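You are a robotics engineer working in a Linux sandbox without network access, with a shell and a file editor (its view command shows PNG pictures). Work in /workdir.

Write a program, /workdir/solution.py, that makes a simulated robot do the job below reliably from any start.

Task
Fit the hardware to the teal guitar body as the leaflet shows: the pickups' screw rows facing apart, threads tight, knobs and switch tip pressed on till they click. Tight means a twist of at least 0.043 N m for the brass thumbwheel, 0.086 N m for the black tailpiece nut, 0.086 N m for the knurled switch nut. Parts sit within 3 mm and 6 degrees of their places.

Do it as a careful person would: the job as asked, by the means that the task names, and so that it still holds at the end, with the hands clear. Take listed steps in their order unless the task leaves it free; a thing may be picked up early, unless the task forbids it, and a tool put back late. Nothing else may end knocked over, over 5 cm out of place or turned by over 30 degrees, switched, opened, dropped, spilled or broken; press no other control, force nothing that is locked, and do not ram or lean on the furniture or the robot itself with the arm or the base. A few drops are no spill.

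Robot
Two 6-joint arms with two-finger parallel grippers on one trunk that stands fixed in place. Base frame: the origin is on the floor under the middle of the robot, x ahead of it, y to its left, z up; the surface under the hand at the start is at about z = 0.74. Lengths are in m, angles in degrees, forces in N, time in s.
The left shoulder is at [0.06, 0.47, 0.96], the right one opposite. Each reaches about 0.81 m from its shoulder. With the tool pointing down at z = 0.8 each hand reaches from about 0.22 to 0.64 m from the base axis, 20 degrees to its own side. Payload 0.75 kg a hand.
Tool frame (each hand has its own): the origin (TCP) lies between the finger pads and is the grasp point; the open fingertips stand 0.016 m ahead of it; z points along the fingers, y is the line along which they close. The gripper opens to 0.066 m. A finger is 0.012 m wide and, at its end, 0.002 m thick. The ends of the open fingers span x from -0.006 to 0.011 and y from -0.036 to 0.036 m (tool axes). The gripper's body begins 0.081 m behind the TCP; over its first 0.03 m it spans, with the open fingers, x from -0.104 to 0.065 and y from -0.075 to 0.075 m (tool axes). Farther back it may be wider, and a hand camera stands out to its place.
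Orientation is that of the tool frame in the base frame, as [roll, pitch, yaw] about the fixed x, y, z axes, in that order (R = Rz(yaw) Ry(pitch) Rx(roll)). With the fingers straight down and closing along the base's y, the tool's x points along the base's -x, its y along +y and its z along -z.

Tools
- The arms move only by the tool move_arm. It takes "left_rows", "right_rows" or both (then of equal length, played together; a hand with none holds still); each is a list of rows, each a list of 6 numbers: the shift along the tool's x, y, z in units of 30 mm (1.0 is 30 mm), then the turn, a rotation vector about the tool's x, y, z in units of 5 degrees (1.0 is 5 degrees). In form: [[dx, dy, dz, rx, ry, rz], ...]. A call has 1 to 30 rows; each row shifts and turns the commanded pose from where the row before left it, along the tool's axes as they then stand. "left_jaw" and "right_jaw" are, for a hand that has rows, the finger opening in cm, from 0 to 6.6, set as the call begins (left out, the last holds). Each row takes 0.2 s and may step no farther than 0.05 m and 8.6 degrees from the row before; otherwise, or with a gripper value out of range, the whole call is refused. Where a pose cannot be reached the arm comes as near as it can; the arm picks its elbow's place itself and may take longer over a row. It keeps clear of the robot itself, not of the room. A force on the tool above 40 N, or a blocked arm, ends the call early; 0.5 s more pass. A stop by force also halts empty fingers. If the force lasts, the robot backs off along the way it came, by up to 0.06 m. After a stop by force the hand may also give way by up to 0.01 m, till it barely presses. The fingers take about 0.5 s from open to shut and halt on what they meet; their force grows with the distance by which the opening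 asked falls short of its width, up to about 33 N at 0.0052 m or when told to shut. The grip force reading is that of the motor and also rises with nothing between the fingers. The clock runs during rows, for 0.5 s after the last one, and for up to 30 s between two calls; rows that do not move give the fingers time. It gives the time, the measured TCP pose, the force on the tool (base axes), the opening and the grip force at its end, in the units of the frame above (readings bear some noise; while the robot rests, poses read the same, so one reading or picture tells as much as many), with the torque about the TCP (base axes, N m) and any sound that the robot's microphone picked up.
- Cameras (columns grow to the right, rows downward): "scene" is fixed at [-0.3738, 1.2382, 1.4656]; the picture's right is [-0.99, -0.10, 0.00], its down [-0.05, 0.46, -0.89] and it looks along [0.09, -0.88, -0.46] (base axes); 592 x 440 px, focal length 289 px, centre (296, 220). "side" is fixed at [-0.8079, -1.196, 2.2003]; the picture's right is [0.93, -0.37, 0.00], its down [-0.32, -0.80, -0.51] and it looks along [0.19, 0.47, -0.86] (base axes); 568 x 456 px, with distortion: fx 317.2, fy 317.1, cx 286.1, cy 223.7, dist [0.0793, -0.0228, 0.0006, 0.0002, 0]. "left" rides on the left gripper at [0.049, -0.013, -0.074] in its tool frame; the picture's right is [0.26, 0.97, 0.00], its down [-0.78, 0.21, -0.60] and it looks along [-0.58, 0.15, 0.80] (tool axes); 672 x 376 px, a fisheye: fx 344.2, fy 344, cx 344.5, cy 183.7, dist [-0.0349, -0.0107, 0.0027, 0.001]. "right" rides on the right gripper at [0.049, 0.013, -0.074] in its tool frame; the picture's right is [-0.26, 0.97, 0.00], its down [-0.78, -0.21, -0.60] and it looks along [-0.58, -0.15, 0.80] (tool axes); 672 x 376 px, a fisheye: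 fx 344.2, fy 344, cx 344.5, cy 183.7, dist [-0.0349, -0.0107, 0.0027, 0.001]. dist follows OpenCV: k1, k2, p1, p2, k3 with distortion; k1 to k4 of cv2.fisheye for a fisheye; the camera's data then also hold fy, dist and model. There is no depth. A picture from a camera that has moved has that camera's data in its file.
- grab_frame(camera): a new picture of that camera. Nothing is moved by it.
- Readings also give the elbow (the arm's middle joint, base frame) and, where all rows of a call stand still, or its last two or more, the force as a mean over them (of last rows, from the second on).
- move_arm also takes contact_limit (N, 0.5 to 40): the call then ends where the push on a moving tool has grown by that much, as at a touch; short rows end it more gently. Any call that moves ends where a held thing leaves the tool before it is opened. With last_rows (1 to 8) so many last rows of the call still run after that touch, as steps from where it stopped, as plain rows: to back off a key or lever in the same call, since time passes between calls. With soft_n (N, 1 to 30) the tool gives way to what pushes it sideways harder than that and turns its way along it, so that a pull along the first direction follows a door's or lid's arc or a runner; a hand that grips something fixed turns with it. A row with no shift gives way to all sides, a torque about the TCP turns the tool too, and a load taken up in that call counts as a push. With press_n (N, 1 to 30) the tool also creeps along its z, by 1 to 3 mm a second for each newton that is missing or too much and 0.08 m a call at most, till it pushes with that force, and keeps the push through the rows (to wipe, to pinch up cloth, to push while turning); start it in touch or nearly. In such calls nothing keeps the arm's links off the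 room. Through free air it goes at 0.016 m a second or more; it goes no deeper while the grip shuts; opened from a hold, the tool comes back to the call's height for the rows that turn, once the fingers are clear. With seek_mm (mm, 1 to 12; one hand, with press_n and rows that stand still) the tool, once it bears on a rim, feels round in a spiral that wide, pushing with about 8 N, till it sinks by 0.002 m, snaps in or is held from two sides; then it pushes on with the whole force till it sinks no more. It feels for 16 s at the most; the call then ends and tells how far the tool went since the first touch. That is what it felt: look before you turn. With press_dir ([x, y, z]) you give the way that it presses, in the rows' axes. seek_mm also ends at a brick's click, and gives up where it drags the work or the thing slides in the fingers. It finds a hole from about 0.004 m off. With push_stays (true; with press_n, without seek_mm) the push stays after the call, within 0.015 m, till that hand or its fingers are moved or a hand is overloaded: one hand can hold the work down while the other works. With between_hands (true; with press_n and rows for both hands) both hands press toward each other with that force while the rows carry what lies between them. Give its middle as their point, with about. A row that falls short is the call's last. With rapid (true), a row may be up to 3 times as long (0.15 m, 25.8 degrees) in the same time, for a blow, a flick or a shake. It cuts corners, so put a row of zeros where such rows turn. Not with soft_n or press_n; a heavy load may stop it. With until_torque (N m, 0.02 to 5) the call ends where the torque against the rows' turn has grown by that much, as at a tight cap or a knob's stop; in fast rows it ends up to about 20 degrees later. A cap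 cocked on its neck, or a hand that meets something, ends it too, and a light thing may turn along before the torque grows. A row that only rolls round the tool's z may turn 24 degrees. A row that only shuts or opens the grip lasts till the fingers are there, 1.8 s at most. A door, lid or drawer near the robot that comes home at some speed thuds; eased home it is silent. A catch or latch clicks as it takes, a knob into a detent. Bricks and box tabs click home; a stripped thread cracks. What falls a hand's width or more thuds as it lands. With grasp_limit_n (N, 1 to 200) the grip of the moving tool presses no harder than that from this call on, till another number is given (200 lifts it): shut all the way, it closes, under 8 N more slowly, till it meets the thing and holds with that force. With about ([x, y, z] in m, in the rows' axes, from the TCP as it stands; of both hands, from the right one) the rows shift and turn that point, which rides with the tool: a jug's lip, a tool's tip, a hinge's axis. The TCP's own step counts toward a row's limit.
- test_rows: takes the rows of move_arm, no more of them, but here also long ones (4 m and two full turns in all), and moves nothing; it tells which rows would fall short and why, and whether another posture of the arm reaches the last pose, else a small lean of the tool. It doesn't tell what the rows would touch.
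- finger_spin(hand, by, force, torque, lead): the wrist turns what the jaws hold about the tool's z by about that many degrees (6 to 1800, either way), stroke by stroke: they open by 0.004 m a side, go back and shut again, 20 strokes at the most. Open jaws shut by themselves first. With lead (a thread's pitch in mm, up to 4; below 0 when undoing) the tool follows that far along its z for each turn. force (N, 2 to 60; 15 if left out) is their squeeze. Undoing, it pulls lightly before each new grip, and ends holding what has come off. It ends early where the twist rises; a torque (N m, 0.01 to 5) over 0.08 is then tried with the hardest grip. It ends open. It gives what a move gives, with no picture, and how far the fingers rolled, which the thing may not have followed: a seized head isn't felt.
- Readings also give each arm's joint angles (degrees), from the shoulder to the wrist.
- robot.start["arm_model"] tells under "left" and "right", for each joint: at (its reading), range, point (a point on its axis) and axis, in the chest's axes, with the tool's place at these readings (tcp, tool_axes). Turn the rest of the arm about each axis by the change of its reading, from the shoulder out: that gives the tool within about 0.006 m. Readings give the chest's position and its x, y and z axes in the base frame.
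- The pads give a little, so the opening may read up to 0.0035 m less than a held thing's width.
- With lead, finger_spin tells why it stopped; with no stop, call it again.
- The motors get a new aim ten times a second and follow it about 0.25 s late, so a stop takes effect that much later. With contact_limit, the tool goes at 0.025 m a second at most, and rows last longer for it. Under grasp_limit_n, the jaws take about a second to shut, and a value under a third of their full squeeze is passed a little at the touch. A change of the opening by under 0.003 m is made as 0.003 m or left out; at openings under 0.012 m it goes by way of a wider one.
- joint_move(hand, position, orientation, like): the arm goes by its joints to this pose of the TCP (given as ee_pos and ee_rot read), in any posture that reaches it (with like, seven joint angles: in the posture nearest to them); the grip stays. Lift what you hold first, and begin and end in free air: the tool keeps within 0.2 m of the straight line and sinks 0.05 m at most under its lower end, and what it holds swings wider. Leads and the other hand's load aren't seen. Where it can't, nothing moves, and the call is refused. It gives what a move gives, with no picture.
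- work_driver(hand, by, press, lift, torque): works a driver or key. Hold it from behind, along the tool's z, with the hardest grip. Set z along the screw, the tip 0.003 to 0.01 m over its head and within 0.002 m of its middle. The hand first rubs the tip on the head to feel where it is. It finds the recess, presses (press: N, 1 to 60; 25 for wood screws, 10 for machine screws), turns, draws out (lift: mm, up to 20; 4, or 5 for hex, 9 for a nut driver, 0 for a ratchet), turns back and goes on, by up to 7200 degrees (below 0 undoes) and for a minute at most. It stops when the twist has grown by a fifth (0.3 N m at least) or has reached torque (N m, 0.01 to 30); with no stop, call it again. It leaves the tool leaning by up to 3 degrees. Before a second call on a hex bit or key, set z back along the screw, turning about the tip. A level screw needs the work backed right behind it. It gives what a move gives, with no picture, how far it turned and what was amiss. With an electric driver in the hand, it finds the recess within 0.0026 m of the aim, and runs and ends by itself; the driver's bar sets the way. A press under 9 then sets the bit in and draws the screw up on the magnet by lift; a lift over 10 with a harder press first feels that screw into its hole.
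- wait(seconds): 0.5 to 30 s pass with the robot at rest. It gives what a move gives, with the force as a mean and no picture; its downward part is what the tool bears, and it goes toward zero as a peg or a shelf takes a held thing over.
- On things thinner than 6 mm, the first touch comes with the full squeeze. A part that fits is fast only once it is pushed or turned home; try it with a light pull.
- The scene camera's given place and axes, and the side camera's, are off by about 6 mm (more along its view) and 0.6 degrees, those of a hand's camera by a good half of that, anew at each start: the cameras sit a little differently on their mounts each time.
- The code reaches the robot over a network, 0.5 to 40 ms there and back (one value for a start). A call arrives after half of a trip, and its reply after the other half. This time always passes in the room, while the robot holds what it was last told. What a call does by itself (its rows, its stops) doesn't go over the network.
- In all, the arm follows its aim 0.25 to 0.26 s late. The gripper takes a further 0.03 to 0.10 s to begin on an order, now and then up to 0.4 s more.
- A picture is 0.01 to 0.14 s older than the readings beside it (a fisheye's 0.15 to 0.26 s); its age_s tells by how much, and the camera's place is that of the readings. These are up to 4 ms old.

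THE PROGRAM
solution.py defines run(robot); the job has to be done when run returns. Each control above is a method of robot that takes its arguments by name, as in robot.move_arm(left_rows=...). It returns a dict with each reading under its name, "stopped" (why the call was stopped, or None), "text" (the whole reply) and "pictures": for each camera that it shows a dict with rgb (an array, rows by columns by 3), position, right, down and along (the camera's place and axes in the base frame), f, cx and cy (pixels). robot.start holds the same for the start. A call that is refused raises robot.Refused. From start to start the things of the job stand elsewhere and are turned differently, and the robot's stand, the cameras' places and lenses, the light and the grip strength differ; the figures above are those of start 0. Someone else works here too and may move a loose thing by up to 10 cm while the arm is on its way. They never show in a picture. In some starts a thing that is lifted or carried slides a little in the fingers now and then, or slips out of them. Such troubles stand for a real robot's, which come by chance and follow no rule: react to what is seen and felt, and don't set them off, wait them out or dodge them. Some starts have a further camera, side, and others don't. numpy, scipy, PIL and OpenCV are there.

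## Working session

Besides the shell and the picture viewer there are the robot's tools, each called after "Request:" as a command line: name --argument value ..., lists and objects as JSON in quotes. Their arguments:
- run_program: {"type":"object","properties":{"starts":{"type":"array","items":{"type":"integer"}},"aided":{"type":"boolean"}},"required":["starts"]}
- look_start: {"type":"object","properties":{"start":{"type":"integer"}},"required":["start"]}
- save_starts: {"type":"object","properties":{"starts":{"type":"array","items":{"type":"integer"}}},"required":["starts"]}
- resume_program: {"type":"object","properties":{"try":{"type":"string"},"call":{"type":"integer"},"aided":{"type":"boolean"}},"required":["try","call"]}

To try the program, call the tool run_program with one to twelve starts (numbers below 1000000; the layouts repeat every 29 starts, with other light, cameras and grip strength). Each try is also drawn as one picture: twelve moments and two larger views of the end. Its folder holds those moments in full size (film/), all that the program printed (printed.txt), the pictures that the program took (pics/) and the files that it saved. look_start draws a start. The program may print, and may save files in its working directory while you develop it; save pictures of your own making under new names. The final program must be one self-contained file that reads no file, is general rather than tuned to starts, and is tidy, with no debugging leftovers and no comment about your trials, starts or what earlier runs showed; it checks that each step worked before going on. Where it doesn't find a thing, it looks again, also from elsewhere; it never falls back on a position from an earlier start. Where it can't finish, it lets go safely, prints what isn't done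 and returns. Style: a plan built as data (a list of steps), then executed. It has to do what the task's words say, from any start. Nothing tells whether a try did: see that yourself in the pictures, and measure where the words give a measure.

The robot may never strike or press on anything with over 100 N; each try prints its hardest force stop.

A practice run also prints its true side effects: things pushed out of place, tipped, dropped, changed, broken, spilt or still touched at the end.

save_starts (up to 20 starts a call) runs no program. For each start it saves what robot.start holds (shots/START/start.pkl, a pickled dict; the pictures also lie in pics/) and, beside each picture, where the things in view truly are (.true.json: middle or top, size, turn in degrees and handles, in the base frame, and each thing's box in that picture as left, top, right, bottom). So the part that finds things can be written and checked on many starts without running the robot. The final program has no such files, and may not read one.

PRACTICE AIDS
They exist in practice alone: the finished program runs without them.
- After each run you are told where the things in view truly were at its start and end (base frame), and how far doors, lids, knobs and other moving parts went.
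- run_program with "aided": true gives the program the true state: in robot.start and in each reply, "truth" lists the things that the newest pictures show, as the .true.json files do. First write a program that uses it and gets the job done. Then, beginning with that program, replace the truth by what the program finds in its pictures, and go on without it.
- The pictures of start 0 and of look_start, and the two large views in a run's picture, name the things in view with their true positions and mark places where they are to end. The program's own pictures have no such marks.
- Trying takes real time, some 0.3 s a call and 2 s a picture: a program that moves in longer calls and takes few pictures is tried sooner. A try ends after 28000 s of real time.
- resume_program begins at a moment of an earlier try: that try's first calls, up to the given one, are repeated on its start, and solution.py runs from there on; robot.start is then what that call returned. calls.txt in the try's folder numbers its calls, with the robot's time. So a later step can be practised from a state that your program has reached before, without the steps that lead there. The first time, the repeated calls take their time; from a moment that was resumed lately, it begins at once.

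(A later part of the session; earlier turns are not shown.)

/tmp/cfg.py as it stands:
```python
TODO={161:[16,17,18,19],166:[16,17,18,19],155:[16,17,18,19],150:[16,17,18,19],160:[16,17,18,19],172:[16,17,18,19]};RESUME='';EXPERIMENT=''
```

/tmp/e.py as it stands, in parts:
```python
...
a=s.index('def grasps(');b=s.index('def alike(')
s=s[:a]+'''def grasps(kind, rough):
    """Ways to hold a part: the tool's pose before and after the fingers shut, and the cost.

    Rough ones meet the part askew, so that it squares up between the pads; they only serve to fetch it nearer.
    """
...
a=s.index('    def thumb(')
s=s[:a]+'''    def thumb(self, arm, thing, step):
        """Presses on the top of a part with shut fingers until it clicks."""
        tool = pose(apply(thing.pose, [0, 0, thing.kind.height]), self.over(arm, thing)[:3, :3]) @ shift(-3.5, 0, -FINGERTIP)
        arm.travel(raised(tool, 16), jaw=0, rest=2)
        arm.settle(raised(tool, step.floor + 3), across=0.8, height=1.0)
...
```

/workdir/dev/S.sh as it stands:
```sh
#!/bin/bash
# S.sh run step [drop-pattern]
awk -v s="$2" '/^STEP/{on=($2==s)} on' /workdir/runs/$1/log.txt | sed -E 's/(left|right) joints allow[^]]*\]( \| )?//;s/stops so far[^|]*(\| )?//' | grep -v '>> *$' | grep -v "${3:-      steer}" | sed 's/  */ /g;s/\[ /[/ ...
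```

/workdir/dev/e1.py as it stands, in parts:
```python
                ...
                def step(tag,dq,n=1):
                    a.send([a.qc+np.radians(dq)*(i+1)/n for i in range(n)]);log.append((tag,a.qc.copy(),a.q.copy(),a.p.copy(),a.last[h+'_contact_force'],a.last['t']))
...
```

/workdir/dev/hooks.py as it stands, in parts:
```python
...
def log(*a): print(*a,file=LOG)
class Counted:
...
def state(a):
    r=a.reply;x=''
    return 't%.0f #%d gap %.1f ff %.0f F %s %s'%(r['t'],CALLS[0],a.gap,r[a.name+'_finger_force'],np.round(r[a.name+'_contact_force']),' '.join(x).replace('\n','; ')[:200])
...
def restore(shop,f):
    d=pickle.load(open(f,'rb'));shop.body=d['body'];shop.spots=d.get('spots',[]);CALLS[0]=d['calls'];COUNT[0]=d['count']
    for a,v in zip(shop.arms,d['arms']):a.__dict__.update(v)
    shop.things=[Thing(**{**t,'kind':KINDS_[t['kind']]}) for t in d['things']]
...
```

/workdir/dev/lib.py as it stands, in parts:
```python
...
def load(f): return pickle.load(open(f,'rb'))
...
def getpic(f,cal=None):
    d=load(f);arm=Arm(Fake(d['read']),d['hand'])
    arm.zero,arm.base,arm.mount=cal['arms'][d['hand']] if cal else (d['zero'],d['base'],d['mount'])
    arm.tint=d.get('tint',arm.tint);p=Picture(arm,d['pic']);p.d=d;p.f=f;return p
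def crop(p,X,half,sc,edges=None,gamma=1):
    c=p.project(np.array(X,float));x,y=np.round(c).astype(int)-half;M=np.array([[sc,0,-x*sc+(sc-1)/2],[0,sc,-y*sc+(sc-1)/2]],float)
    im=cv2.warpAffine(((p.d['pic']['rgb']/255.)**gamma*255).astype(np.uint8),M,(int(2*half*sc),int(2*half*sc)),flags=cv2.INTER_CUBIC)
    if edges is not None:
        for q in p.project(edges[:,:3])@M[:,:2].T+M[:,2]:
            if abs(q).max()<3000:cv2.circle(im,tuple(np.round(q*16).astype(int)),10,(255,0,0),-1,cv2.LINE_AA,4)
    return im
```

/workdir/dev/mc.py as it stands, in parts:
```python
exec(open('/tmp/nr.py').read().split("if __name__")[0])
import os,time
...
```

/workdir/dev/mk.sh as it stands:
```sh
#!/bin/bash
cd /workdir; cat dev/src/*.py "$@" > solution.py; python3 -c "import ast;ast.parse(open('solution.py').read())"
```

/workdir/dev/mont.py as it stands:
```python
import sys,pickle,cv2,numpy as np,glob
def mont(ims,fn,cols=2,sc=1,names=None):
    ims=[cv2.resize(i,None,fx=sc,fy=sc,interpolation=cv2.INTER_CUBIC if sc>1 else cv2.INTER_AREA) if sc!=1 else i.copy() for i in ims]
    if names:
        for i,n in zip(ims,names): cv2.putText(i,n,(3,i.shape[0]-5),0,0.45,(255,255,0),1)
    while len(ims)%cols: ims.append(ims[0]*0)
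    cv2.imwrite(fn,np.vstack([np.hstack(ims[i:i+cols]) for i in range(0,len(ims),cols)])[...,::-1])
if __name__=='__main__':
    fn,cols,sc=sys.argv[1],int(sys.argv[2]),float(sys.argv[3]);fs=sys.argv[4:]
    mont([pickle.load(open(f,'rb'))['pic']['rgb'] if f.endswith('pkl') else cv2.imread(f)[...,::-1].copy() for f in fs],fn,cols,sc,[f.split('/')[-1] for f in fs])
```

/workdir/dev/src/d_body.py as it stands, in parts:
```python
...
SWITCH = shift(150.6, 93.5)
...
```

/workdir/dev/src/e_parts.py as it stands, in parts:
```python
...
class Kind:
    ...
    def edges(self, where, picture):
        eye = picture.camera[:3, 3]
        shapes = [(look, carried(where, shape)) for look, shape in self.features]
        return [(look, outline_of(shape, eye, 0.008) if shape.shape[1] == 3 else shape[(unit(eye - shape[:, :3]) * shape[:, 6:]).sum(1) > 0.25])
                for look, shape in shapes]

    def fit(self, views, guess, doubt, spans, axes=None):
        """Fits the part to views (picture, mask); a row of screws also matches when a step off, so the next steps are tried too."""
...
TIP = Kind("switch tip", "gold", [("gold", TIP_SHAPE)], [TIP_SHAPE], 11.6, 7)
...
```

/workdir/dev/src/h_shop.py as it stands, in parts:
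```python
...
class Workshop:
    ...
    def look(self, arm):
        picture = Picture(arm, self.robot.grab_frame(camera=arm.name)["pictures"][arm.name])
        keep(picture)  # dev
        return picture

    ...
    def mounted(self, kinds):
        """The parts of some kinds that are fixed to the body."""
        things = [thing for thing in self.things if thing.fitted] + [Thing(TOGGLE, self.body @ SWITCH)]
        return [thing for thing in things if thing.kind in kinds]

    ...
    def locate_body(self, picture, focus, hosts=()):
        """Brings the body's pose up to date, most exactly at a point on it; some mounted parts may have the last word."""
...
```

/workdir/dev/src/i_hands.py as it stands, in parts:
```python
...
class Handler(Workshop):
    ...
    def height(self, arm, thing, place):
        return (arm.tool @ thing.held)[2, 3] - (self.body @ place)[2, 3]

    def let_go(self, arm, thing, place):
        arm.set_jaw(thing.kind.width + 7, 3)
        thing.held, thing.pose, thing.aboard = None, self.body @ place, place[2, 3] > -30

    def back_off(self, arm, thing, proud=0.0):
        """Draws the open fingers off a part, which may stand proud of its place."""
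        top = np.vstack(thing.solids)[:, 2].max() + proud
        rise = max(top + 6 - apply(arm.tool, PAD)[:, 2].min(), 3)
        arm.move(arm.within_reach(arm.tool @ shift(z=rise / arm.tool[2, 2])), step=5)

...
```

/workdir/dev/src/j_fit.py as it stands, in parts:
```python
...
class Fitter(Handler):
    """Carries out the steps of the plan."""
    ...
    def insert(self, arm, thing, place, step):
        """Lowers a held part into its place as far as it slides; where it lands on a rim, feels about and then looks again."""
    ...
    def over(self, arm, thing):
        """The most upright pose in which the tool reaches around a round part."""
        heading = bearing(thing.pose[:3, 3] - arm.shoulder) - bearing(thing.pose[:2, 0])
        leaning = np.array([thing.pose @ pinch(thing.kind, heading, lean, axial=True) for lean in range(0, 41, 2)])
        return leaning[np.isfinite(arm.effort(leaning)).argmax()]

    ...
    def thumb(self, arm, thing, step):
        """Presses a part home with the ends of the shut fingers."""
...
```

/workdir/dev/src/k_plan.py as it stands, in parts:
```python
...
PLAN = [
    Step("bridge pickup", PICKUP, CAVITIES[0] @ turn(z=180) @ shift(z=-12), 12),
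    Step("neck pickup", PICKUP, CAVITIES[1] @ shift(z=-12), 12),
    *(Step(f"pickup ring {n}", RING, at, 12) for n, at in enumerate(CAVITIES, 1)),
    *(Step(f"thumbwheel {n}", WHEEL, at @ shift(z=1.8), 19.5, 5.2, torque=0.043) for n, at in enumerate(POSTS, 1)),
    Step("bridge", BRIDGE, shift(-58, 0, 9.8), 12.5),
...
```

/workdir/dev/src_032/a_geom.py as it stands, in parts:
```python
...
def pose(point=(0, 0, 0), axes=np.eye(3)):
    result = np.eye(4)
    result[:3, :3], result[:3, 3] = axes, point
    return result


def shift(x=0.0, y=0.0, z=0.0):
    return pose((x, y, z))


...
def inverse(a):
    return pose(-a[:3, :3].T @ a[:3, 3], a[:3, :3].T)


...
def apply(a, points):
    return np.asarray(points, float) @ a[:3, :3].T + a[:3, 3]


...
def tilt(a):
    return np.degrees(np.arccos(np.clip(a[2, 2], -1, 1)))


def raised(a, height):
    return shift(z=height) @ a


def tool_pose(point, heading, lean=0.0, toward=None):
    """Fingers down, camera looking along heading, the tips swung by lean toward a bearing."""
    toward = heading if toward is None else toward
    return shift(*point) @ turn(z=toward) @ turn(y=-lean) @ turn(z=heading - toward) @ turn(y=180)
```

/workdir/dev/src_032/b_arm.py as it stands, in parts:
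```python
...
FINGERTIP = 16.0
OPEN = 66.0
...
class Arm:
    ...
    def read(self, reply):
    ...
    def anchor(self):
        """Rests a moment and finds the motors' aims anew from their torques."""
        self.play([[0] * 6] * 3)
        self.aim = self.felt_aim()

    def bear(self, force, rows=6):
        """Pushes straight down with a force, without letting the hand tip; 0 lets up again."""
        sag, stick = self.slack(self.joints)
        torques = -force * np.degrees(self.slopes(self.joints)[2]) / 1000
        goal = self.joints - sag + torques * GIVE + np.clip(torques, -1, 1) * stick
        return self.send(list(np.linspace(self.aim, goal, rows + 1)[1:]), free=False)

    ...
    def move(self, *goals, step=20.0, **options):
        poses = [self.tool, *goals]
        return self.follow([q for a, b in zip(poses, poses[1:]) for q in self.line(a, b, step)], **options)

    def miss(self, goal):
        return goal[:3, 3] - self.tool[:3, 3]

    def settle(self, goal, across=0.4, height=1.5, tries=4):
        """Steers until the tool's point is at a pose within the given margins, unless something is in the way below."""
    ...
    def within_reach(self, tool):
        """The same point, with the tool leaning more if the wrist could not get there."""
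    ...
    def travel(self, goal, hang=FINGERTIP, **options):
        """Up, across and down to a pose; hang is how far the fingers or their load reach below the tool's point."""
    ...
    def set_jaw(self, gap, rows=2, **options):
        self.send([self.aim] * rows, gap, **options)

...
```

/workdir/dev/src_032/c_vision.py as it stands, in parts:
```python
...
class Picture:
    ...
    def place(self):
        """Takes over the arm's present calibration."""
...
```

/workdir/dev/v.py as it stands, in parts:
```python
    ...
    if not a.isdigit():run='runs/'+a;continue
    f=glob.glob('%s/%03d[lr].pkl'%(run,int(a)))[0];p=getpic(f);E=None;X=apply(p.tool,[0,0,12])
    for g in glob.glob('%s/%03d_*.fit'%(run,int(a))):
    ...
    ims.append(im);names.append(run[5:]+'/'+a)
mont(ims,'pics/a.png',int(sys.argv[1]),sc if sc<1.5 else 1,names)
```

```bash
cd /workdir; cat > /tmp/t2.py <<'E'
exec(open('/tmp/nr.py').read())
import re,collections
S=collections.defaultdict(list);ims=[];names=[]
for run in sorted(glob.glob('runs/029*')+glob.glob('runs/03*')):
    L=open(run+'/log.txt').read()
    for m in re.finditer(r'STEP (\d+) ([a-z ]+).*?\n  truth (.*?)\n',L,re.S):
        for x in eval(m.group(3)):S[m.group(2).strip()].append(x[3])
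    m=re.findall(r'released p(\d+) switch tip',L)
    if m:
        n=int(m[-1]);p=getpic(glob.glob('%s/%03d[lr].pkl'%(run,n))[0]);nm,T,p.arm.base=load('%s/%03d_rel.fit'%(run,n));p.place()
        f=TIP.fit([(p,p.hidden)],T,(2,2,1,8,8,.1),(5,3,2,2),np.eye(4))
        E=np.vstack([e[:,:3] for l,e in TIP.edges(pose(T[:3,3]),p)])
        ims.append(crop(p,apply(T,[0,0,3]),34,3,E));names.append('%s %.1f'%(run[5:8]+run[-3:],tilt(f.pose)))
for k,v in S.items():print(k,dict(collections.Counter(v)))
mont(ims,'pics/a.png',6,1,names)
E
python3 /tmp/t2.py
```

```text
bridge pickup t {0: 19}
neck pickup t {0: 38}
pickup ring {0: 57}
thumbwheel {0: 57}
bridge t {0: 19}
tailpiece t {0: 19, 90: 1}
tailpiece nut {0: 61}
output jack t {0: 20}
control panel t {0: 19}
knob {0: 103}
pickguard t {0: 24}
switch plate t {0: 23}
switch nut t {0: 40}
switch tip t {2: 1, 6: 1}
```

View /workdir/pics/a.png

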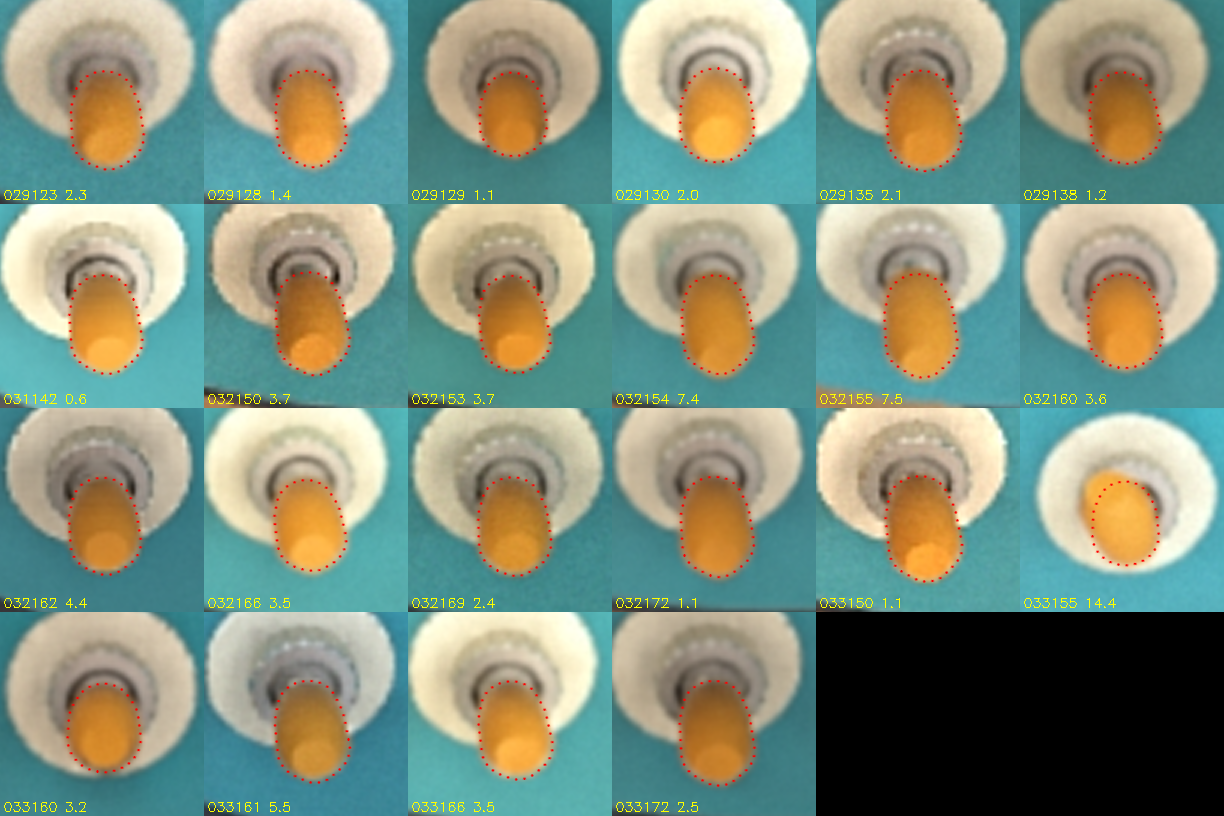

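```bash
cd /workdir; dev/S.sh 033_start155 19 | tail -16; ls runs/033_start155/film runs/033_start155/pics | tail -22 | tr '\n' ' '; grep -n "^#25[0-9]\|^#26" runs/033_start155/trace.txt | sed 's/from.* q / q /;s/felt.*xyz/xyz/' | cut -c1-150; cat > /tmp/t1.py <<'E'
from lib import *
import re
ims=[];names=[]
for run in ['033_start155','032_start155','033_start166']:
    L=open('runs/%s/log.txt'%run).read();n=int(re.findall(r'released p(\d+) switch tip',L)[-1])
    for k in (n-1,n):
        p=getpic(glob.glob('runs/%s/%03d[lr].pkl'%(run,k))[0]);d=load('runs/%s/state_19.pk'%run)
        ims.append(crop(p,apply(d['body']@SWITCH,[0,0,18]),50,4));names.append(run+'/%d'%k)
mont(ims[::2]+ims[1::2],'pics/a.png',3,1,names[::2]+names[1::2])
E
PYTHONPATH=dev:$PYTHONPATH python3 /tmp/t1.py
```

```text
 over [-0. -0. 10.63 -0.42 -0.01 0.37] t416 #248 gap 10.6 ff 33 F [-16. -13. 0.] 
 in [0.42 0.72 4.13 -0.42 -0.11 0.36] t419 #251 gap 10.6 ff 33 F [18. 12. 4.] 
 down [0.38 0.85 3.52 -0.32 -0.21 0.35] t422 #254 gap 10.6 ff 33 F [18. 13. -0.] 
 press 9 [0.15 -0.66 -0.06] t424 #256 gap 10.6 ff 33 F [12. 8. 21.] 
 press 12 [0.33 -0.56 -1.88] t425 #257 gap 10.6 ff 33 F [3. 2. 23.] 
 press 14 [0.43 -0.46 -2.17] t426 #258 gap 10.6 ff 33 F [-12. -8. 23.] 
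 #259 >> heard: snap
 press 16 [0.24 -1.04 -5.17] t427 #259 gap 10.6 ff 33 F [18. 12. 27.] 
 #261 >> heard: pop
 body [1.03 -0.85 -1.87 0.03 -0.17 0.05] 147 152
 host [0.82 -0.73 -0.99 0.05 -0.2 0.05] 58 58
 host [0.53 -1.1 -0.97 0.05 -0.2 0.04] 35 30
 released p52 switch tip [0.6 -1.3 -5. 0.1 -0.2 0.] 18/29
 truth []
== saved 19 call 264
END fails [] t436
152_right.json 152_right.png 155_right.json 155_right.png 161_right.json 161_right.png 164_right.json 164_right.png 252_right.json 252_right.png 254_right.json 254_right.png 263_right.json 263_right.png 271_right.json 271_right.png 277_right.json 277_right.png 279_right.json 279_right.png 302_right.json 302_right.png 191:#250 r 2 None {}  q [35.72 53.98 46.9   0.48 72.67  1.3 ] xyz [ 542.97 -123.13  831.23] F [3. 2. 2.]
192:#251 r 2 None {}  q [35.72 53.98 47.14  0.43 72.37  1.29] xyz [ 542.78 -123.34  829.63] F [18. 12.  4.]
193:#252 r 2 None {}  q [35.71 53.95 47.28  0.43 72.22  1.29] xyz [ 542.88 -123.33  829.52] F [9. 6. 4.]
194:#253 r 2 None {}  q [35.72 53.98 47.31  0.43 72.15  1.3 ] xyz [ 542.88 -123.12  829.02] F [16. 11.  3.]
195:#254 r 2 None {}  q [35.79 53.96 47.35  0.37 72.13  1.33] xyz [ 542.8  -123.21  829.03] F [18. 13. -0.]
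196:#256 r 3 None {}  q [35.77 54.4  47.12  0.33 72.48  1.31] xyz [ 541.99 -124.22  825.45] F [12.  8. 21.]
197:#257 r 3 None {}  q [35.72 54.49 47.32  0.33 72.14  1.31] xyz [ 542.18 -124.12  823.64] F [ 3.  2. 23.]
198:#258 r 3 None {}  q [35.72 54.67 47.03  0.33 72.34  1.31] xyz [ 542.27 -124.03  823.34] F [-12.  -8.  23.]
199:#259 r 3 None {}  q [35.7  54.79 47.38  0.39 71.97  1.29] xyz [ 542.09 -124.6   820.35] F [18. 12. 27.]
200:#260 r 6 None {}  q [35.7  55.21 45.38  0.5  74.31  1.29] xyz [ 541.55 -124.36  826.09] F [ 1.  2. -0.]
201:#261 r 3 18.6 {}  q [35.7 55.1 44.9  0.5 74.2  1.3] xyz [ 543.84 -122.88  829.56] F [-4. -3. -4.]
202:#262 r 4 None {}  q [35.71 52.44 45.06  0.18 75.05  1.73] xyz [ 545.73 -122.6   856.52] F [18. 13. -3.]
203:#263 r 3 66.0 {}  q [35.78 44.42 51.38  0.31 76.89  2.13] xyz [ 528.18 -134.09  901.93] F [11.  7. -4.]
204:#265 r 12 None {}  q [  9.6  -15.99 132.98   0.4   62.72  11.2 ] xyz [ 299.38 -428.36  929.13] F [10.  2. -1.]
```

View /workdir/pics/a.png

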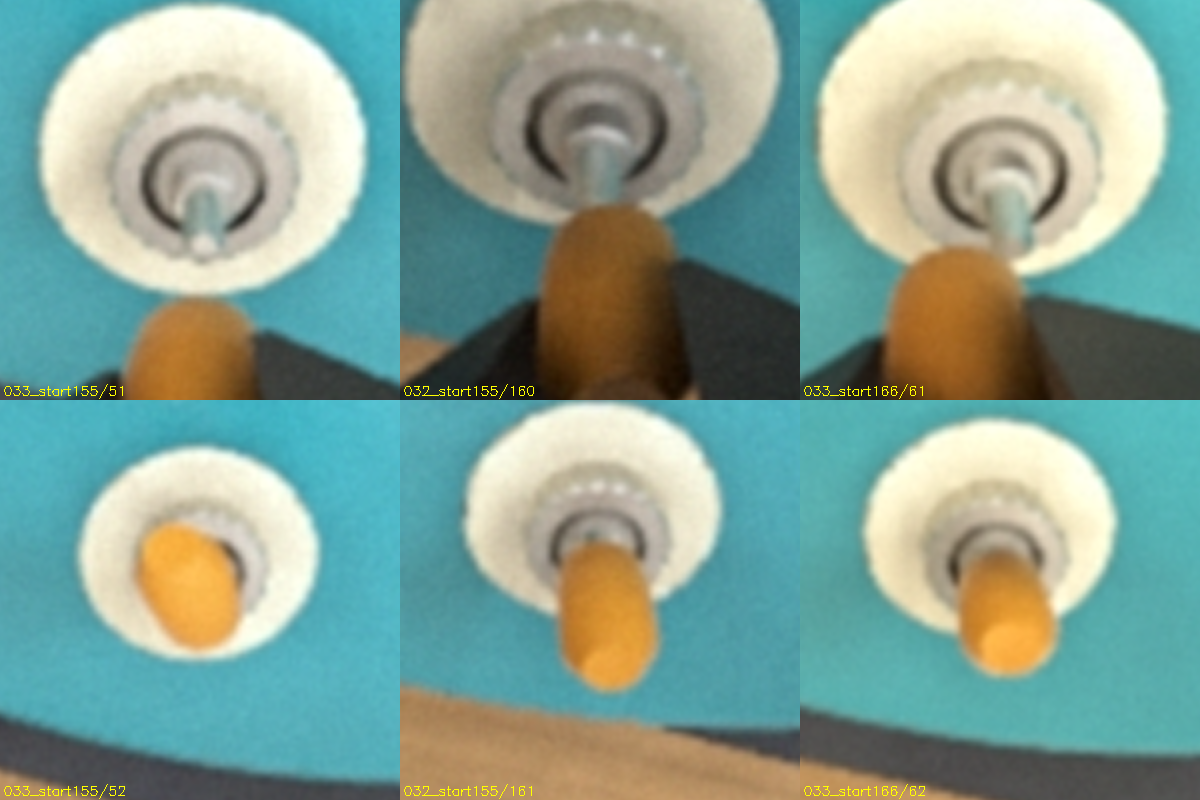

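```bash
cd /workdir; grep -ho "heard: [a-z ,]*" runs/02[5-9]*/log.txt runs/03*/log.txt | sort | uniq -c; for f in $(grep -l "heard.*pop" runs/*/log.txt); do echo $f $(awk '/^STEP/{s=$2} /heard.*pop/{print s,$1}' $f); done; dev/S.sh 032_start155 19 | tail -18; dev/S.sh 032_start154 19 | tail -12
```

```text
      1 heard: pop
     99 heard: snap
      2 heard: snap 
      1 heard: thud
      2 heard: thud 
      1 heard: thud, thud
runs/033_start155/log.txt 19 #261
 body [-0.01 -1.31 -1.25 0.18 0.08 -0.57] 198 250
 inspect p157 switch tip [1.9 0.1 0.3 -0. -0. 0.] 36/36
 at [-0.57 -0.03 -0.13 0.02 -0.07 -0.25] t2388 #1414 gap 27.9 ff 0 F [-9. -10. 2.] 
 shut [-0.74 -0.06 0.42 0.07 -0.07 -0.06] t2390 #1415 gap 10.6 ff 33 F [-13. -15. 1.] 
 in hand p158 switch tip [-0. -0. -0.3 -0. 0.1 0.] 25/31
 body [-0.14 1.18 0.35 0.01 0.04 0.49] 68 71
 host [-1.47 2.53 0.11 -0.01 0.06 0.89] 19 51
 in hand p159 switch tip [0.1 -0. -0.5 0. 0.2 0.] 26/29
 over [-0.53 1.73 11.84 0.3 0.03 -0.27] t2400 #1425 gap 10.6 ff 33 F [-13. -9. -1.] 
 in [0.02 1.63 7.19 0.9 0.01 -0.36] t2404 #1429 gap 10.6 ff 33 F [-2. -1. 6.] 
 #1431 >> the right tool went since the first touch: [-0.0027, -0.002, -0.008] | heard: snap | stopped in row 2 (right hand): it sank and bears again, or is held from two
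 seek [-0.03 -1.59 -0.97 1.4 0.2 -0.08] t2416 #1432 gap 10.6 ff 33 F [6. 4. 2.] 
 body [0.14 -0.25 0.44 -0. 0. -0.01] 70 70
 host [-0.53 1.96 0.74 0.01 -0.02 0.47] 12 19
 released p161 switch tip [0.1 -0.8 -1.6 -0.6 -0.2 0.] 28/34
 truth []
== saved 19 call 1438
END fails [] t2426
 in [-0.08 1.33 6.5 0.22 0.17 0.39] t2097 #1246 gap 10.2 ff 33 F [-6. -4. 4.] 
 #1248 >> the right tool went since the first touch: [-0.0018, -0.0015, -0.0047] | stopped in row 2 (right hand): it sank and bears again, or is held from two sides
 seek [-0.15 -0.55 1.71 -0.1 0.64 0.07] t2111 #1249 gap 10.2 ff 34 F [11. 10. 4.] 
 down [-0.14 0.14 4.47 0.09 0.65 0.08] t2114 #1253 gap 10.2 ff 33 F [11. 7. 4.] 
 #1255 >> heard: snap
 press 9 [-0.4 -0.67 -0.66] t2117 #1255 gap 10.2 ff 33 F [15. 9. 12.] 
 body [1.36 -1.9 0.29 -0. 0.03 -0.11] 70 71
 host [2.02 -2.54 0.45 0.01 0.01 -0.31] 45 35
 released p157 switch tip [-0.2 -0.1 1.1 -0.6 -0. -0.] 28/33
 truth []
== saved 19 call 1260
END fails [] t2126
```

```bash
cd /workdir; cat > dev/xt.py <<'E'
def run(robot):
    s=Fitter(Counted(robot),[x.kind for x in PLAN]);restore(s,'/workdir/runs/'+RESUME);s.arms[0].anchor();s.arms[1].anchor()
    arm=s.arms[1];s.busy=arm;step=PLAN[19];tip=s.mounted((TIP,))[0]
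    def tr(tag):
        s.look(arm);log('TRUTH',tag,'p%d'%COUNT[0],len(LAST[0]['truth']),[(t['centre'],t['foot_top_z'],t['yaw'],t['tilt']) for t in LAST[0]['truth'] if t['name'].endswith('tip')],state(arm))
    def view(tag):
        arm.travel(arm.within_reach(s.over(arm,tip)@shift(x=15,z=-45)),jaw=OPEN,rest=1);p=s.look(arm);s.locate_body(p,tip.pose[:3,3],step.hosts)
        log('TRUTH',tag,'p%d'%COUNT[0],len(LAST[0]['truth']),[(t['centre'],t['foot_top_z'],t['yaw'],t['tilt']) for t in LAST[0]['truth'] if t['name'].endswith('tip')])
    def around(gap=22):
        tool=s.over(arm,tip)@shift(x=-3);arm.move(tool@shift(z=-20),jaw=gap);arm.settle(tool@shift(z=-16),across=1,height=3);arm.settle(tool,across=.6,height=1,tries=6);return tool
    view('start');log([t for t in LAST[0]['truth'] if t['name'].endswith('tip')])
    try:s.thumb(arm,tip,step)
    except Trouble as e:log(e)
    view('thumbed')
    tool=around();tr('around');arm.set_jaw(0,5);tr('gripped');arm.set_jaw(20,3);tr('opened');s.back_off(arm,tip);view('regripped')
    for sign in (1,-1):
        tool=around(18)
        for d in (3,4,5):arm.settle(tool@shift(y=sign*d),across=.5,height=2);tr('pushed %d'%(sign*d))
        arm.settle(tool,across=.5,height=2);tr('back');s.back_off(arm,tip);view('after push')
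    tool=around();arm.set_jaw(0,5)
    for f in (2,4,6,8,11,14):
        arm.bear(-f,3);tr('pull %d %.1f'%(f,-arm.miss(tool)[2]))
        if arm.miss(tool)[2]<-9:break
E
echo "TODO={};RESUME='033_start166/state_19.pk'" > /tmp/cfg.py; dev/mk.sh dev/hooks.py /tmp/cfg.py dev/xt.py; tail -3 runs/033_start166/calls.txt | cut -c1-100
```

```text
326 533.3 s move_arm
327 533.3 s grab_frame
328 536.4 s move_arm
```

Request:
resume_program --try "033_start166" --call 327 --aided true

```text
start 166: the program ran to its end; ended at 626 s after 102 calls; force stops 1, the hardest at 40 N; side effects: gb tip is still touched; picture: runs/034_start166/film.png
truly, at the start (base frame, m): teal guitar body middle [0.447, 0.027, 0.776], turned -90.0 degrees; covered pickup middle [0.278, 0.308, 0.752], turned -176.0 degrees; cream pickup ring middle [0.452, 0.295, 0.744], turned -177.0 degrees; covered pickup middle [0.295, 0.397, 0.752], turned -75.0 degrees; cream pickup ring middle [0.475, 0.401, 0.744], turned 111.0 degrees; six-saddle bridge middle [0.578, 0.327, 0.747], turned 40.0 degrees; chrome tailpiece middle [0.655, 0.347, 0.747], turned 6.0 degrees; cream control panel middle [0.405, -0.276, 0.756], turned 8.0 degrees; output jack middle [0.452, -0.474, 0.753], turned 15.0 degrees; round switch plate middle [0.572, -0.389, 0.749], turned -81.0 degrees; black pickguard middle [0.573, -0.277, 0.749], turned -90.0 degrees; brass thumbwheel middle [0.522, -0.473, 0.744], turned -9.0 degrees; black tailpiece nut middle [0.708, -0.264, 0.747], turned 168.0 degrees; brass thumbwheel middle [0.27, -0.25, 0.744], turned 67.0 degrees; black tailpiece nut middle [0.387, -0.334, 0.747], turned -75.0 degrees; chrome dome knob middle [0.38, -0.439, 0.75], turned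 87.0 degrees
truly, at the end (base frame, m): teal guitar body middle [0.443, 0.023, 0.776], turned -91.0 degrees; covered pickup middle [0.278, 0.308, 0.752], turned -176.0 degrees; cream pickup ring middle [0.452, 0.295, 0.744], turned -177.0 degrees; covered pickup middle [0.295, 0.397, 0.752], turned -75.0 degrees; cream pickup ring middle [0.475, 0.401, 0.744], turned 111.0 degrees; six-saddle bridge middle [0.578, 0.327, 0.747], turned 40.0 degrees; chrome tailpiece middle [0.655, 0.347, 0.747], turned 6.0 degrees; cream control panel middle [0.405, -0.276, 0.756], turned 8.0 degrees; output jack middle [0.452, -0.474, 0.753], turned 15.0 degrees; round switch plate middle [0.535, -0.127, 0.788], turned 58.0 degrees; black pickguard middle [0.361, -0.064, 0.795], turned -91.0 degrees; black tailpiece nut middle [0.708, -0.264, 0.747], turned 168.0 degrees; brass thumbwheel middle [0.27, -0.25, 0.744], turned 67.0 degrees; black tailpiece nut middle [0.387, -0.334, 0.747], turned -75.0 degrees; chrome dome knob middle [0.517, -0.339, 0.75], turned 112.0 degrees; knurled switch nut middle [0.535, -0.126, 0.792], turned -18.0 degrees
```

```bash
cd /workdir; grep -v "steer\| body \| host " runs/034_start166/log.txt | sed 's/  */ /g' | cut -c1-420
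```

```text
TRUTH start p63 16 []
[]
 #338 >> stopped in row 3 (right hand): the force on the tool passed its limit at 40 N (the readings are from after the stop); the commanded pose is now the measured one
the switch tip did not click
TRUTH thumbed p64 16 []
TRUTH around p65 16 [] t560 #353 gap 21.7 ff 0 F [17. 13. 1.] 
TRUTH gripped p66 16 [] t562 #355 gap 10.2 ff 33 F [22. 16. 5.] 
TRUTH opened p67 16 [] t563 #357 gap 20.1 ff 0 F [18. 14. 1.] 
TRUTH regripped p68 16 []
TRUTH pushed 3 p69 16 [] t576 #371 gap 18.3 ff 0 F [11. 8. 3.] 
TRUTH pushed 4 p70 16 [] t580 #376 gap 18.3 ff 0 F [14. 10. 4.] 
TRUTH pushed 5 p71 16 [] t584 #381 gap 18.6 ff 1 F [20. 12. 3.] 
TRUTH back p72 16 [] t587 #386 gap 18.3 ff 0 F [-6. -5. -1.] 
TRUTH after push p73 16 []
TRUTH pushed -3 p74 16 [] t600 #399 gap 17.7 ff 0 F [1. 3. 4.] 
TRUTH pushed -4 p75 16 [] t604 #404 gap 18.0 ff 1 F [-8. -3. 2.] 
TRUTH pushed -5 p76 16 [] t608 #409 gap 18.0 ff 2 F [-19. -10. 0.] 
TRUTH back p77 16 [] t612 #414 gap 17.7 ff 0 F [17. 12. 2.] 
TRUTH after push p78 16 []
TRUTH pull 2 3.6 p79 16 [] t625 #427 gap 9.9 ff 33 F [-14. -11. -11.] 
 #428 >> heard: pop
TRUTH pull 4 14.4 p80 16 [] t626 #429 gap 9.9 ff 33 F [ 1. 1. -8.] 
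```

```bash
cd /workdir; cat > /tmp/t1.py <<'E'
from lib import *
ims=[];names=[];run='034_start166';d=load('runs/033_start166/state_19.pk')
for k in [63,64,68,73,78,80,65,66,67,69,71,72,74,75,76,77,79]:
    p=getpic(glob.glob('runs/%s/%03d[lr].pkl'%(run,k))[0]);far=k in(63,64,68,73,78)
    ims.append(crop(p,apply(d['body']@SWITCH,[0,0,20]),34 if far else 51,3 if far else 2));names.append('%d'%k)
mont(ims,'pics/a.png',6,1,names)
print([t['name'] for t in p.d['truth']])
E
PYTHONPATH=dev:$PYTHONPATH python3 /tmp/t1.py
```

```text
['teal guitar body', 'covered pickup', 'cream pickup ring', 'covered pickup', 'cream pickup ring', 'six-saddle bridge', 'chrome tailpiece', 'cream control panel', 'output jack', 'round switch plate', 'black pickguard', 'black tailpiece nut', 'brass thumbwheel', 'black tailpiece nut', 'chrome dome knob', 'knurled switch nut']
```

View /workdir/pics/a.png

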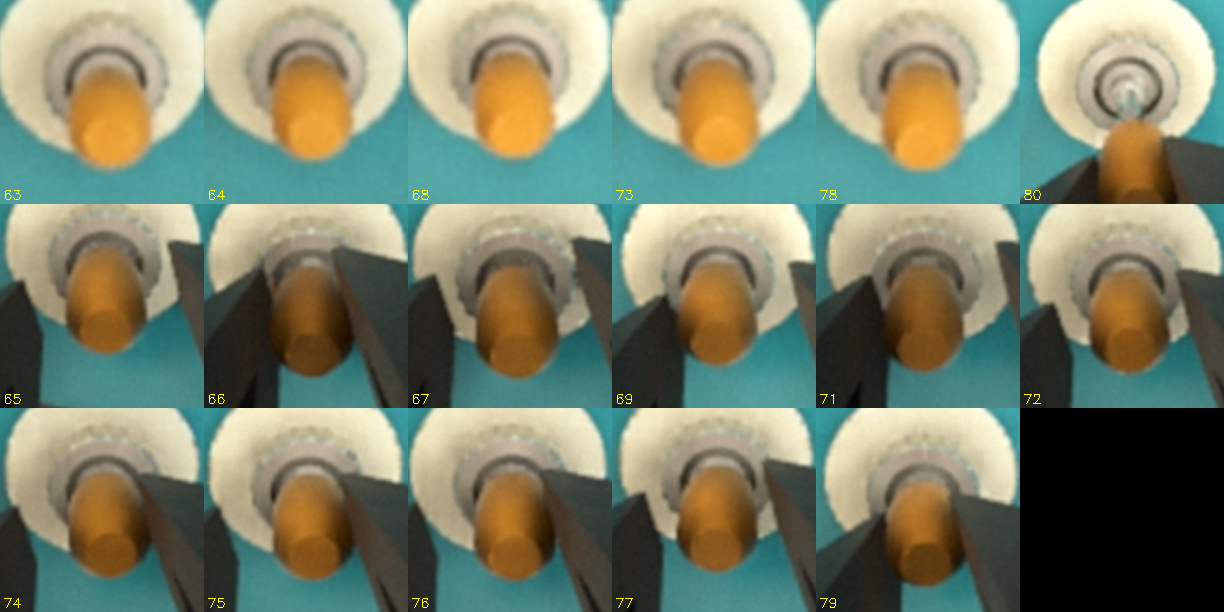

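```bash
cd /workdir; python3 - <<'E'
import pickle,glob
for f in ['runs/033_start166/062r.pkl','runs/034_start166/063r.pkl','runs/033_start150/050r.pkl']:
    try:d=pickle.load(open(f,'rb'))
    except Exception as e:print(e);continue
    print(f,[t['name'].split()[-1]+str(t['centre'][:2]) for t in d['truth']]);print([t for t in d['truth'] if t['name'].endswith('tip')])
E
ls runs/034_start166/pics | head -8; ls runs/034_start166/film | tr '\n' ' '
```

```text
runs/033_start166/062r.pkl ['body[0.443, 0.023]', 'pickup[0.278, 0.308]', 'ring[0.452, 0.295]', 'pickup[0.295, 0.397]', 'ring[0.475, 0.401]', 'bridge[0.578, 0.327]', 'tailpiece[0.655, 0.347]', 'panel[0.405, -0.276]', 'jack[0.452, -0.474]', 'plate[0.535, -0.127]', 'pickguard[0.361, -0.064]', 'nut[0.708, -0.264]', 'knob[0.517, -0.339]', 'knob[0.616, -0.436]', 'nut[0.535, -0.126]', 'tip[0.535, -0.127]']
[{'name': 'amber switch tip', 'centre': [0.535, -0.127, 0.81], 'size': [0.012, 0.012, 0.018], 'yaw': -120.0, 'tilt': 6, 'foot_top_z': [0.801, 0.82]}]
runs/034_start166/063r.pkl ['body[0.443, 0.023]', 'pickup[0.278, 0.308]', 'ring[0.452, 0.295]', 'pickup[0.295, 0.397]', 'ring[0.475, 0.401]', 'bridge[0.578, 0.327]', 'tailpiece[0.655, 0.347]', 'panel[0.405, -0.276]', 'jack[0.452, -0.474]', 'plate[0.535, -0.127]', 'pickguard[0.361, -0.064]', 'nut[0.708, -0.264]', 'thumbwheel[0.27, -0.25]', 'nut[0.387, -0.334]', 'knob[0.517, -0.339]', 'knob[0.616, -0.436]']
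[]
runs/033_start150/050r.pkl ['body[0.447, 0.026]', 'pickup[0.315, 0.291]', 'ring[0.469, 0.316]', 'pickup[0.339, 0.378]', 'ring[0.453, 0.403]', 'bridge[0.571, 0.364]', 'tailpiece[0.672, 0.383]', 'panel[0.308, -0.307]', 'jack[0.415, -0.236]', 'plate[0.541, -0.121]', 'pickguard[0.365, -0.063]', 'nut[0.541, -0.121]', 'tip[0.317, 0.076]', 'leaflet[0.76, 0.055]']
[{'name': 'amber switch tip', 'centre': [0.317, 0.076, 0.796], 'size': [0.012, 0.012, 0.018], 'yaw': -71.0, 'tilt': 0, 'foot_top_z': [0.787, 0.805]}]
369_right.json
369_right.png
373_right.json
373_right.png
385_right.json
385_right.png
395_right.json
395_right.png
00_0s.png 01_32s.png 02_59s.png 03_85s.png 04_110s.png 05_166s.png 06_220s.png 07_277s.png 08_350s.png 09_433s.png 10_533s.png 11_626s.png 
```

```bash
cd /workdir; cat > dev/xt.py <<'E'
def run(robot):
    s=Fitter(Counted(robot),[x.kind for x in PLAN]);restore(s,'/workdir/runs/'+RESUME);s.arms[0].anchor();s.arms[1].anchor()
    left=s.arms[0];left.travel(tool_pose((300,560,930),130));s.look(left)
    arm=s.arms[1];s.busy=arm;step=PLAN[19];tip=s.mounted((TIP,))[0]
    def now():return ['%d/%d z%d' %(t['tilt'],t['yaw'],t['centre'][2]*1000) for t in LAST[0]['truth'] if t['name'].endswith('tip')]
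    def tr(tag,n=1):
        o=now()
        for _ in range(n-1):s.robot.wait(seconds=.5);o+=now()
        log('TRUTH',tag,*o,state(arm))
    def view(tag):
        arm.travel(arm.within_reach(s.over(arm,tip)@shift(x=15,z=-45)),jaw=OPEN,rest=1);p=s.look(arm);s.locate_body(p,tip.pose[:3,3],step.hosts);tr(tag+' p%d'%p.n,4)
    def around(gap=22):
        tool=s.over(arm,tip)@shift(x=-3);arm.move(tool@shift(z=-20),jaw=gap);arm.settle(tool@shift(z=-16),across=1,height=3);arm.settle(tool,across=.6,height=1,tries=6);return tool
    def thumb():
        axes = s.over(arm, tip)[:3, :3]
        lowest = 3.5 - 3.5 * np.clip(axes[2, 0] / 0.15, -1, 1)
        tool = pose(apply(tip.pose, [0, 0, TIP.height]), axes) @ shift(-lowest, 0, -FINGERTIP)
        arm.travel(raised(tool, 16), jaw=0, rest=2);arm.settle(raised(tool, 6), across=0.8, height=1.0);arm.settle(tool, across=2, height=1.0, tries=2);tr('touch')
        arm.bear(6,3);tr('pressed');arm.bear(0);arm.move(raised(arm.tool, 10), step=5)
    view('start');thumb();view('thumbed')
    for trial in range(6):
        tool=around();tr('around');arm.set_jaw(0,5);tr('gripped')
        tip.held=tip.taken=inverse(arm.tool)@tip.pose;place=inverse(s.body)@tip.pose
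        for f in (2,4,6,8,11,14):
            arm.bear(-f,3);tr('pull %d %.1f'%(f,-arm.miss(tool)[2]))
            if arm.miss(tool)[2]<-8:break
        tip.fitted=False;arm.anchor();s.insert(arm,tip,place,step);tr('inserted')
        for force in (9,12,14,16,18,20):
            if arm.clicked or arm.push>31 or arm.bear(force,3):break
            tr('press %d %.1f'%(force,s.height(arm,tip,place)))
        arm.bear(4 if trial%2 else 0);tr('let up %.1f'%s.height(arm,tip,place));s.let_go(arm,tip,place);tr('opened',2);tip.fitted=True;s.back_off(arm,tip,3);view('released')
E
dev/mk.sh dev/hooks.py /tmp/cfg.py dev/xt.py
```

```text
(no output)
```

Request:
resume_program --try "033_start166" --call 327 --aided true

```text
start 166: the program crashed; ended at 715 s after 164 calls; force stops 2, the hardest at 40 N; side effects: none; picture: runs/035_start166/film.png
truly, at the start (base frame, m): teal guitar body middle [0.447, 0.027, 0.776], turned -90.0 degrees; covered pickup middle [0.278, 0.308, 0.752], turned -176.0 degrees; cream pickup ring middle [0.452, 0.295, 0.744], turned -177.0 degrees; covered pickup middle [0.295, 0.397, 0.752], turned -75.0 degrees; cream pickup ring middle [0.475, 0.401, 0.744], turned 111.0 degrees; six-saddle bridge middle [0.578, 0.327, 0.747], turned 40.0 degrees; chrome tailpiece middle [0.655, 0.347, 0.747], turned 6.0 degrees; cream control panel middle [0.405, -0.276, 0.756], turned 8.0 degrees; output jack middle [0.452, -0.474, 0.753], turned 15.0 degrees; round switch plate middle [0.572, -0.389, 0.749], turned -81.0 degrees; black pickguard middle [0.573, -0.277, 0.749], turned -90.0 degrees; brass thumbwheel middle [0.522, -0.473, 0.744], turned -9.0 degrees; black tailpiece nut middle [0.708, -0.264, 0.747], turned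 168.0 degrees; brass thumbwheel middle [0.27, -0.25, 0.744], turned 67.0 degrees; black tailpiece nut middle [0.387, -0.334, 0.747], turned -75.0 degrees; chrome dome knob middle [0.38, -0.439, 0.75], turned 87.0 degrees
truly, at the end (base frame, m): teal guitar body middle [0.444, 0.023, 0.776], turned -91.0 degrees; covered pickup middle [0.278, 0.308, 0.752], turned -176.0 degrees; cream pickup ring middle [0.452, 0.295, 0.744], turned -177.0 degrees; covered pickup middle [0.295, 0.397, 0.752], turned -75.0 degrees; cream pickup ring middle [0.475, 0.401, 0.744], turned 111.0 degrees; six-saddle bridge middle [0.578, 0.327, 0.747], turned 40.0 degrees; chrome tailpiece middle [0.655, 0.347, 0.747], turned 6.0 degrees; cream control panel middle [0.405, -0.276, 0.756], turned 8.0 degrees; output jack middle [0.452, -0.474, 0.753], turned 15.0 degrees; round switch plate middle [0.537, -0.126, 0.788], turned 58.0 degrees; black pickguard middle [0.362, -0.064, 0.795], turned -91.0 degrees; black tailpiece nut middle [0.708, -0.264, 0.747], turned 168.0 degrees; chrome dome knob middle [0.517, -0.339, 0.75], turned 112.0 degrees; chrome dome knob middle [0.616, -0.436, 0.75], turned 176.0 degrees; knurled switch nut middle [0.537, -0.125, 0.792], turned -17.0 degrees; amber switch tip middle [0.52, -0.15, 0.793], turned -34.0 degrees
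Traceback (most recent call last):
  File "solution.py", line 2071, in run
    tip.fitted=False;arm.anchor();s.insert(arm,tip,place,step);tr('inserted')
                                  ~~~~~~~~^^^^^^^^^^^^^^^^^^^^
  File "solution.py", line 1692, in insert
    seen = self.hover(arm, thing, self.beside(arm, thing, place) if step.peek else place, clear, step.hosts)
  File "solution.py", line 1530, in hover
    self.check_grip(arm, thing)
    ~~~~~~~~~~~~~~~^^^^^^^^^^^^
  File "solution.py", line 1522, in check_grip
    raise Trouble(f"the {thing.kind.name} is not in the fingers")
<run_path>.Trouble: the switch tip is not in the fingers
```

```bash
cd /workdir; grep "TRUTH\|heard\|seek\| in \[" runs/035_start166/log.txt | sed -E 's/  */ /g;s/ t[0-9]+ #[0-9]+ gap.*F \[(.*)\]/ F\1/;s/TRUTH //' | cut -c1-120 | tr '\n' ';' | sed 's/around/\naround/g'; tail -5 runs/035_start166/printed.txt
```

```text
start p64 6/-120 z810 6/-120 z810 6/-120 z810 6/-120 z810 F-25. -19. -3. ;touch 1/-120 z810 F-14. -11. -1. ;pressed 0/-120 z809 F-19. -15. 16. ;thumbed p65 0/-120 z810 0/-120 z810 0/-120 z810 0/-120 z810 F27. 20. 1. ;
around 0/-120 z810 F-1. -1. 4. ;gripped 1/-120 z810 F6. 4. 8. ;pull 2 1.4 1/-120 z811 F -9. -8. -13. ; #358 >> heard: pop;pull 4 13.0 1/-120 z823 F 0. -1. -6. ; in [-0.2 -0.13 5.22 0.01 -0.06 0.46] F19. 15. 7. ;inserted 4/-121 z815 F10. 9. 10. ;press 9 2.6 5/-121 z814 F-18. -13. 10. ; #378 >> heard: snap;press 12 -1.1 5/-121 z810 F-18. -13. 15. ;let up -0.6 5/-121 z810 F 8. 5. -9. ;opened 5/-121 z810 5/-121 z810 F-4. -4. -6. ;released p67 5/-121 z810 5/-121 z810 5/-121 z810 5/-121 z810 F24. 20. -2. ;
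around 5/-121 z810 F10. 8. 3. ;gripped 5/-122 z810 F23. 18. 7. ;pull 2 1.9 5/-122 z812 F 8. 7. -8. ; #395 >> heard: pop;pull 4 18.2 4/-122 z829 F29. 23. -2. ; in [ 0.5 0.08 6.17 -0.63 0.13 -0.07] F14. 9. 9. ; seek [ 0.39 2.02 3.92 0.45 -0.53 -0.44] F20. 15. 6. ; in [ 0.15 0.78 4.54 0.03 0.13 -0.31] F26. 19. 7. ;inserted 16/-123 z815 F-4. -4. 2. ;press 9 3.2 16/-123 z814 F 4. 3. 18. ;press 12 2.4 16/-124 z814 F19. 15. 26. ;press 14 2.0 16/-124 z814 F-22. -17. 21. ;press 16 1.9 16/-124 z813 F-23. -18. 23. ;press 18 -0.1 18/-123 z813 F-16. -14. 25. ;press 20 -0.3 19/-123 z813 F-22. -18. 25. ;let up -0.3 19/-123 z813 F18. 13. 5. ;opened 0/-125 z815 0/-125 z815 F20. 15. 0. ;released p71 0/-125 z815 0/-125 z815 0/-125 z815 0/-125 z815 F28. 20. -0. ;
around 0/-125 z815 F-27. -19. -2. ;gripped 0/-124 z815 F-13. -11. 2. ;pull 2 8.0 1/-124 z823 F 3. 3. -6. ;pull 4 24.8 3/-124 z840 F13. 9. -4. ; in [ 0.49 -0.37 3.21 0.24 -0.18 0.29] F17. 13. 8. ;inserted 1/-124 z818 F16. 11. 7. ;press 9 3.2 1/-124 z818 F 3. 2. 20. ;press 12 3.2 1/-124 z818 F 0. 1. 20. ;press 14 3.1 2/-124 z818 F 3. 2. 23. ;press 16 2.5 6/-124 z818 F-11. -9. 22. ;press 18 -9.5 69/-96 z811 F10. 8. 24. ;press 20 -10.7 71/-93 z811 F-21. -17. 25. ;let up 6.7 73/-91 z828 F 6. 5. -5. ;opened 90/-34 z793 90/-34 z793 F-4. -3. -6. ;released p73 90/-34 z793 90/-34 z793 90/-34 z793 90/-34 z793 F25. 18. -1. ;
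around 90/-34 z793 F13. 11. 2. ;gripped 90/-34 z793 F14. 11. 4. ;pull 2 3.9 90/-34 z793 F28. 22. -3. ;pull 4 10.7 90/-34 z793 F15. 11. 2. ;    self.check_grip(arm, thing)
    ~~~~~~~~~~~~~~~^^^^^^^^^^^^
  File "solution.py", line 1522, in check_grip
    raise Trouble(f"the {thing.kind.name} is not in the fingers")
<run_path>.Trouble: the switch tip is not in the fingers
```

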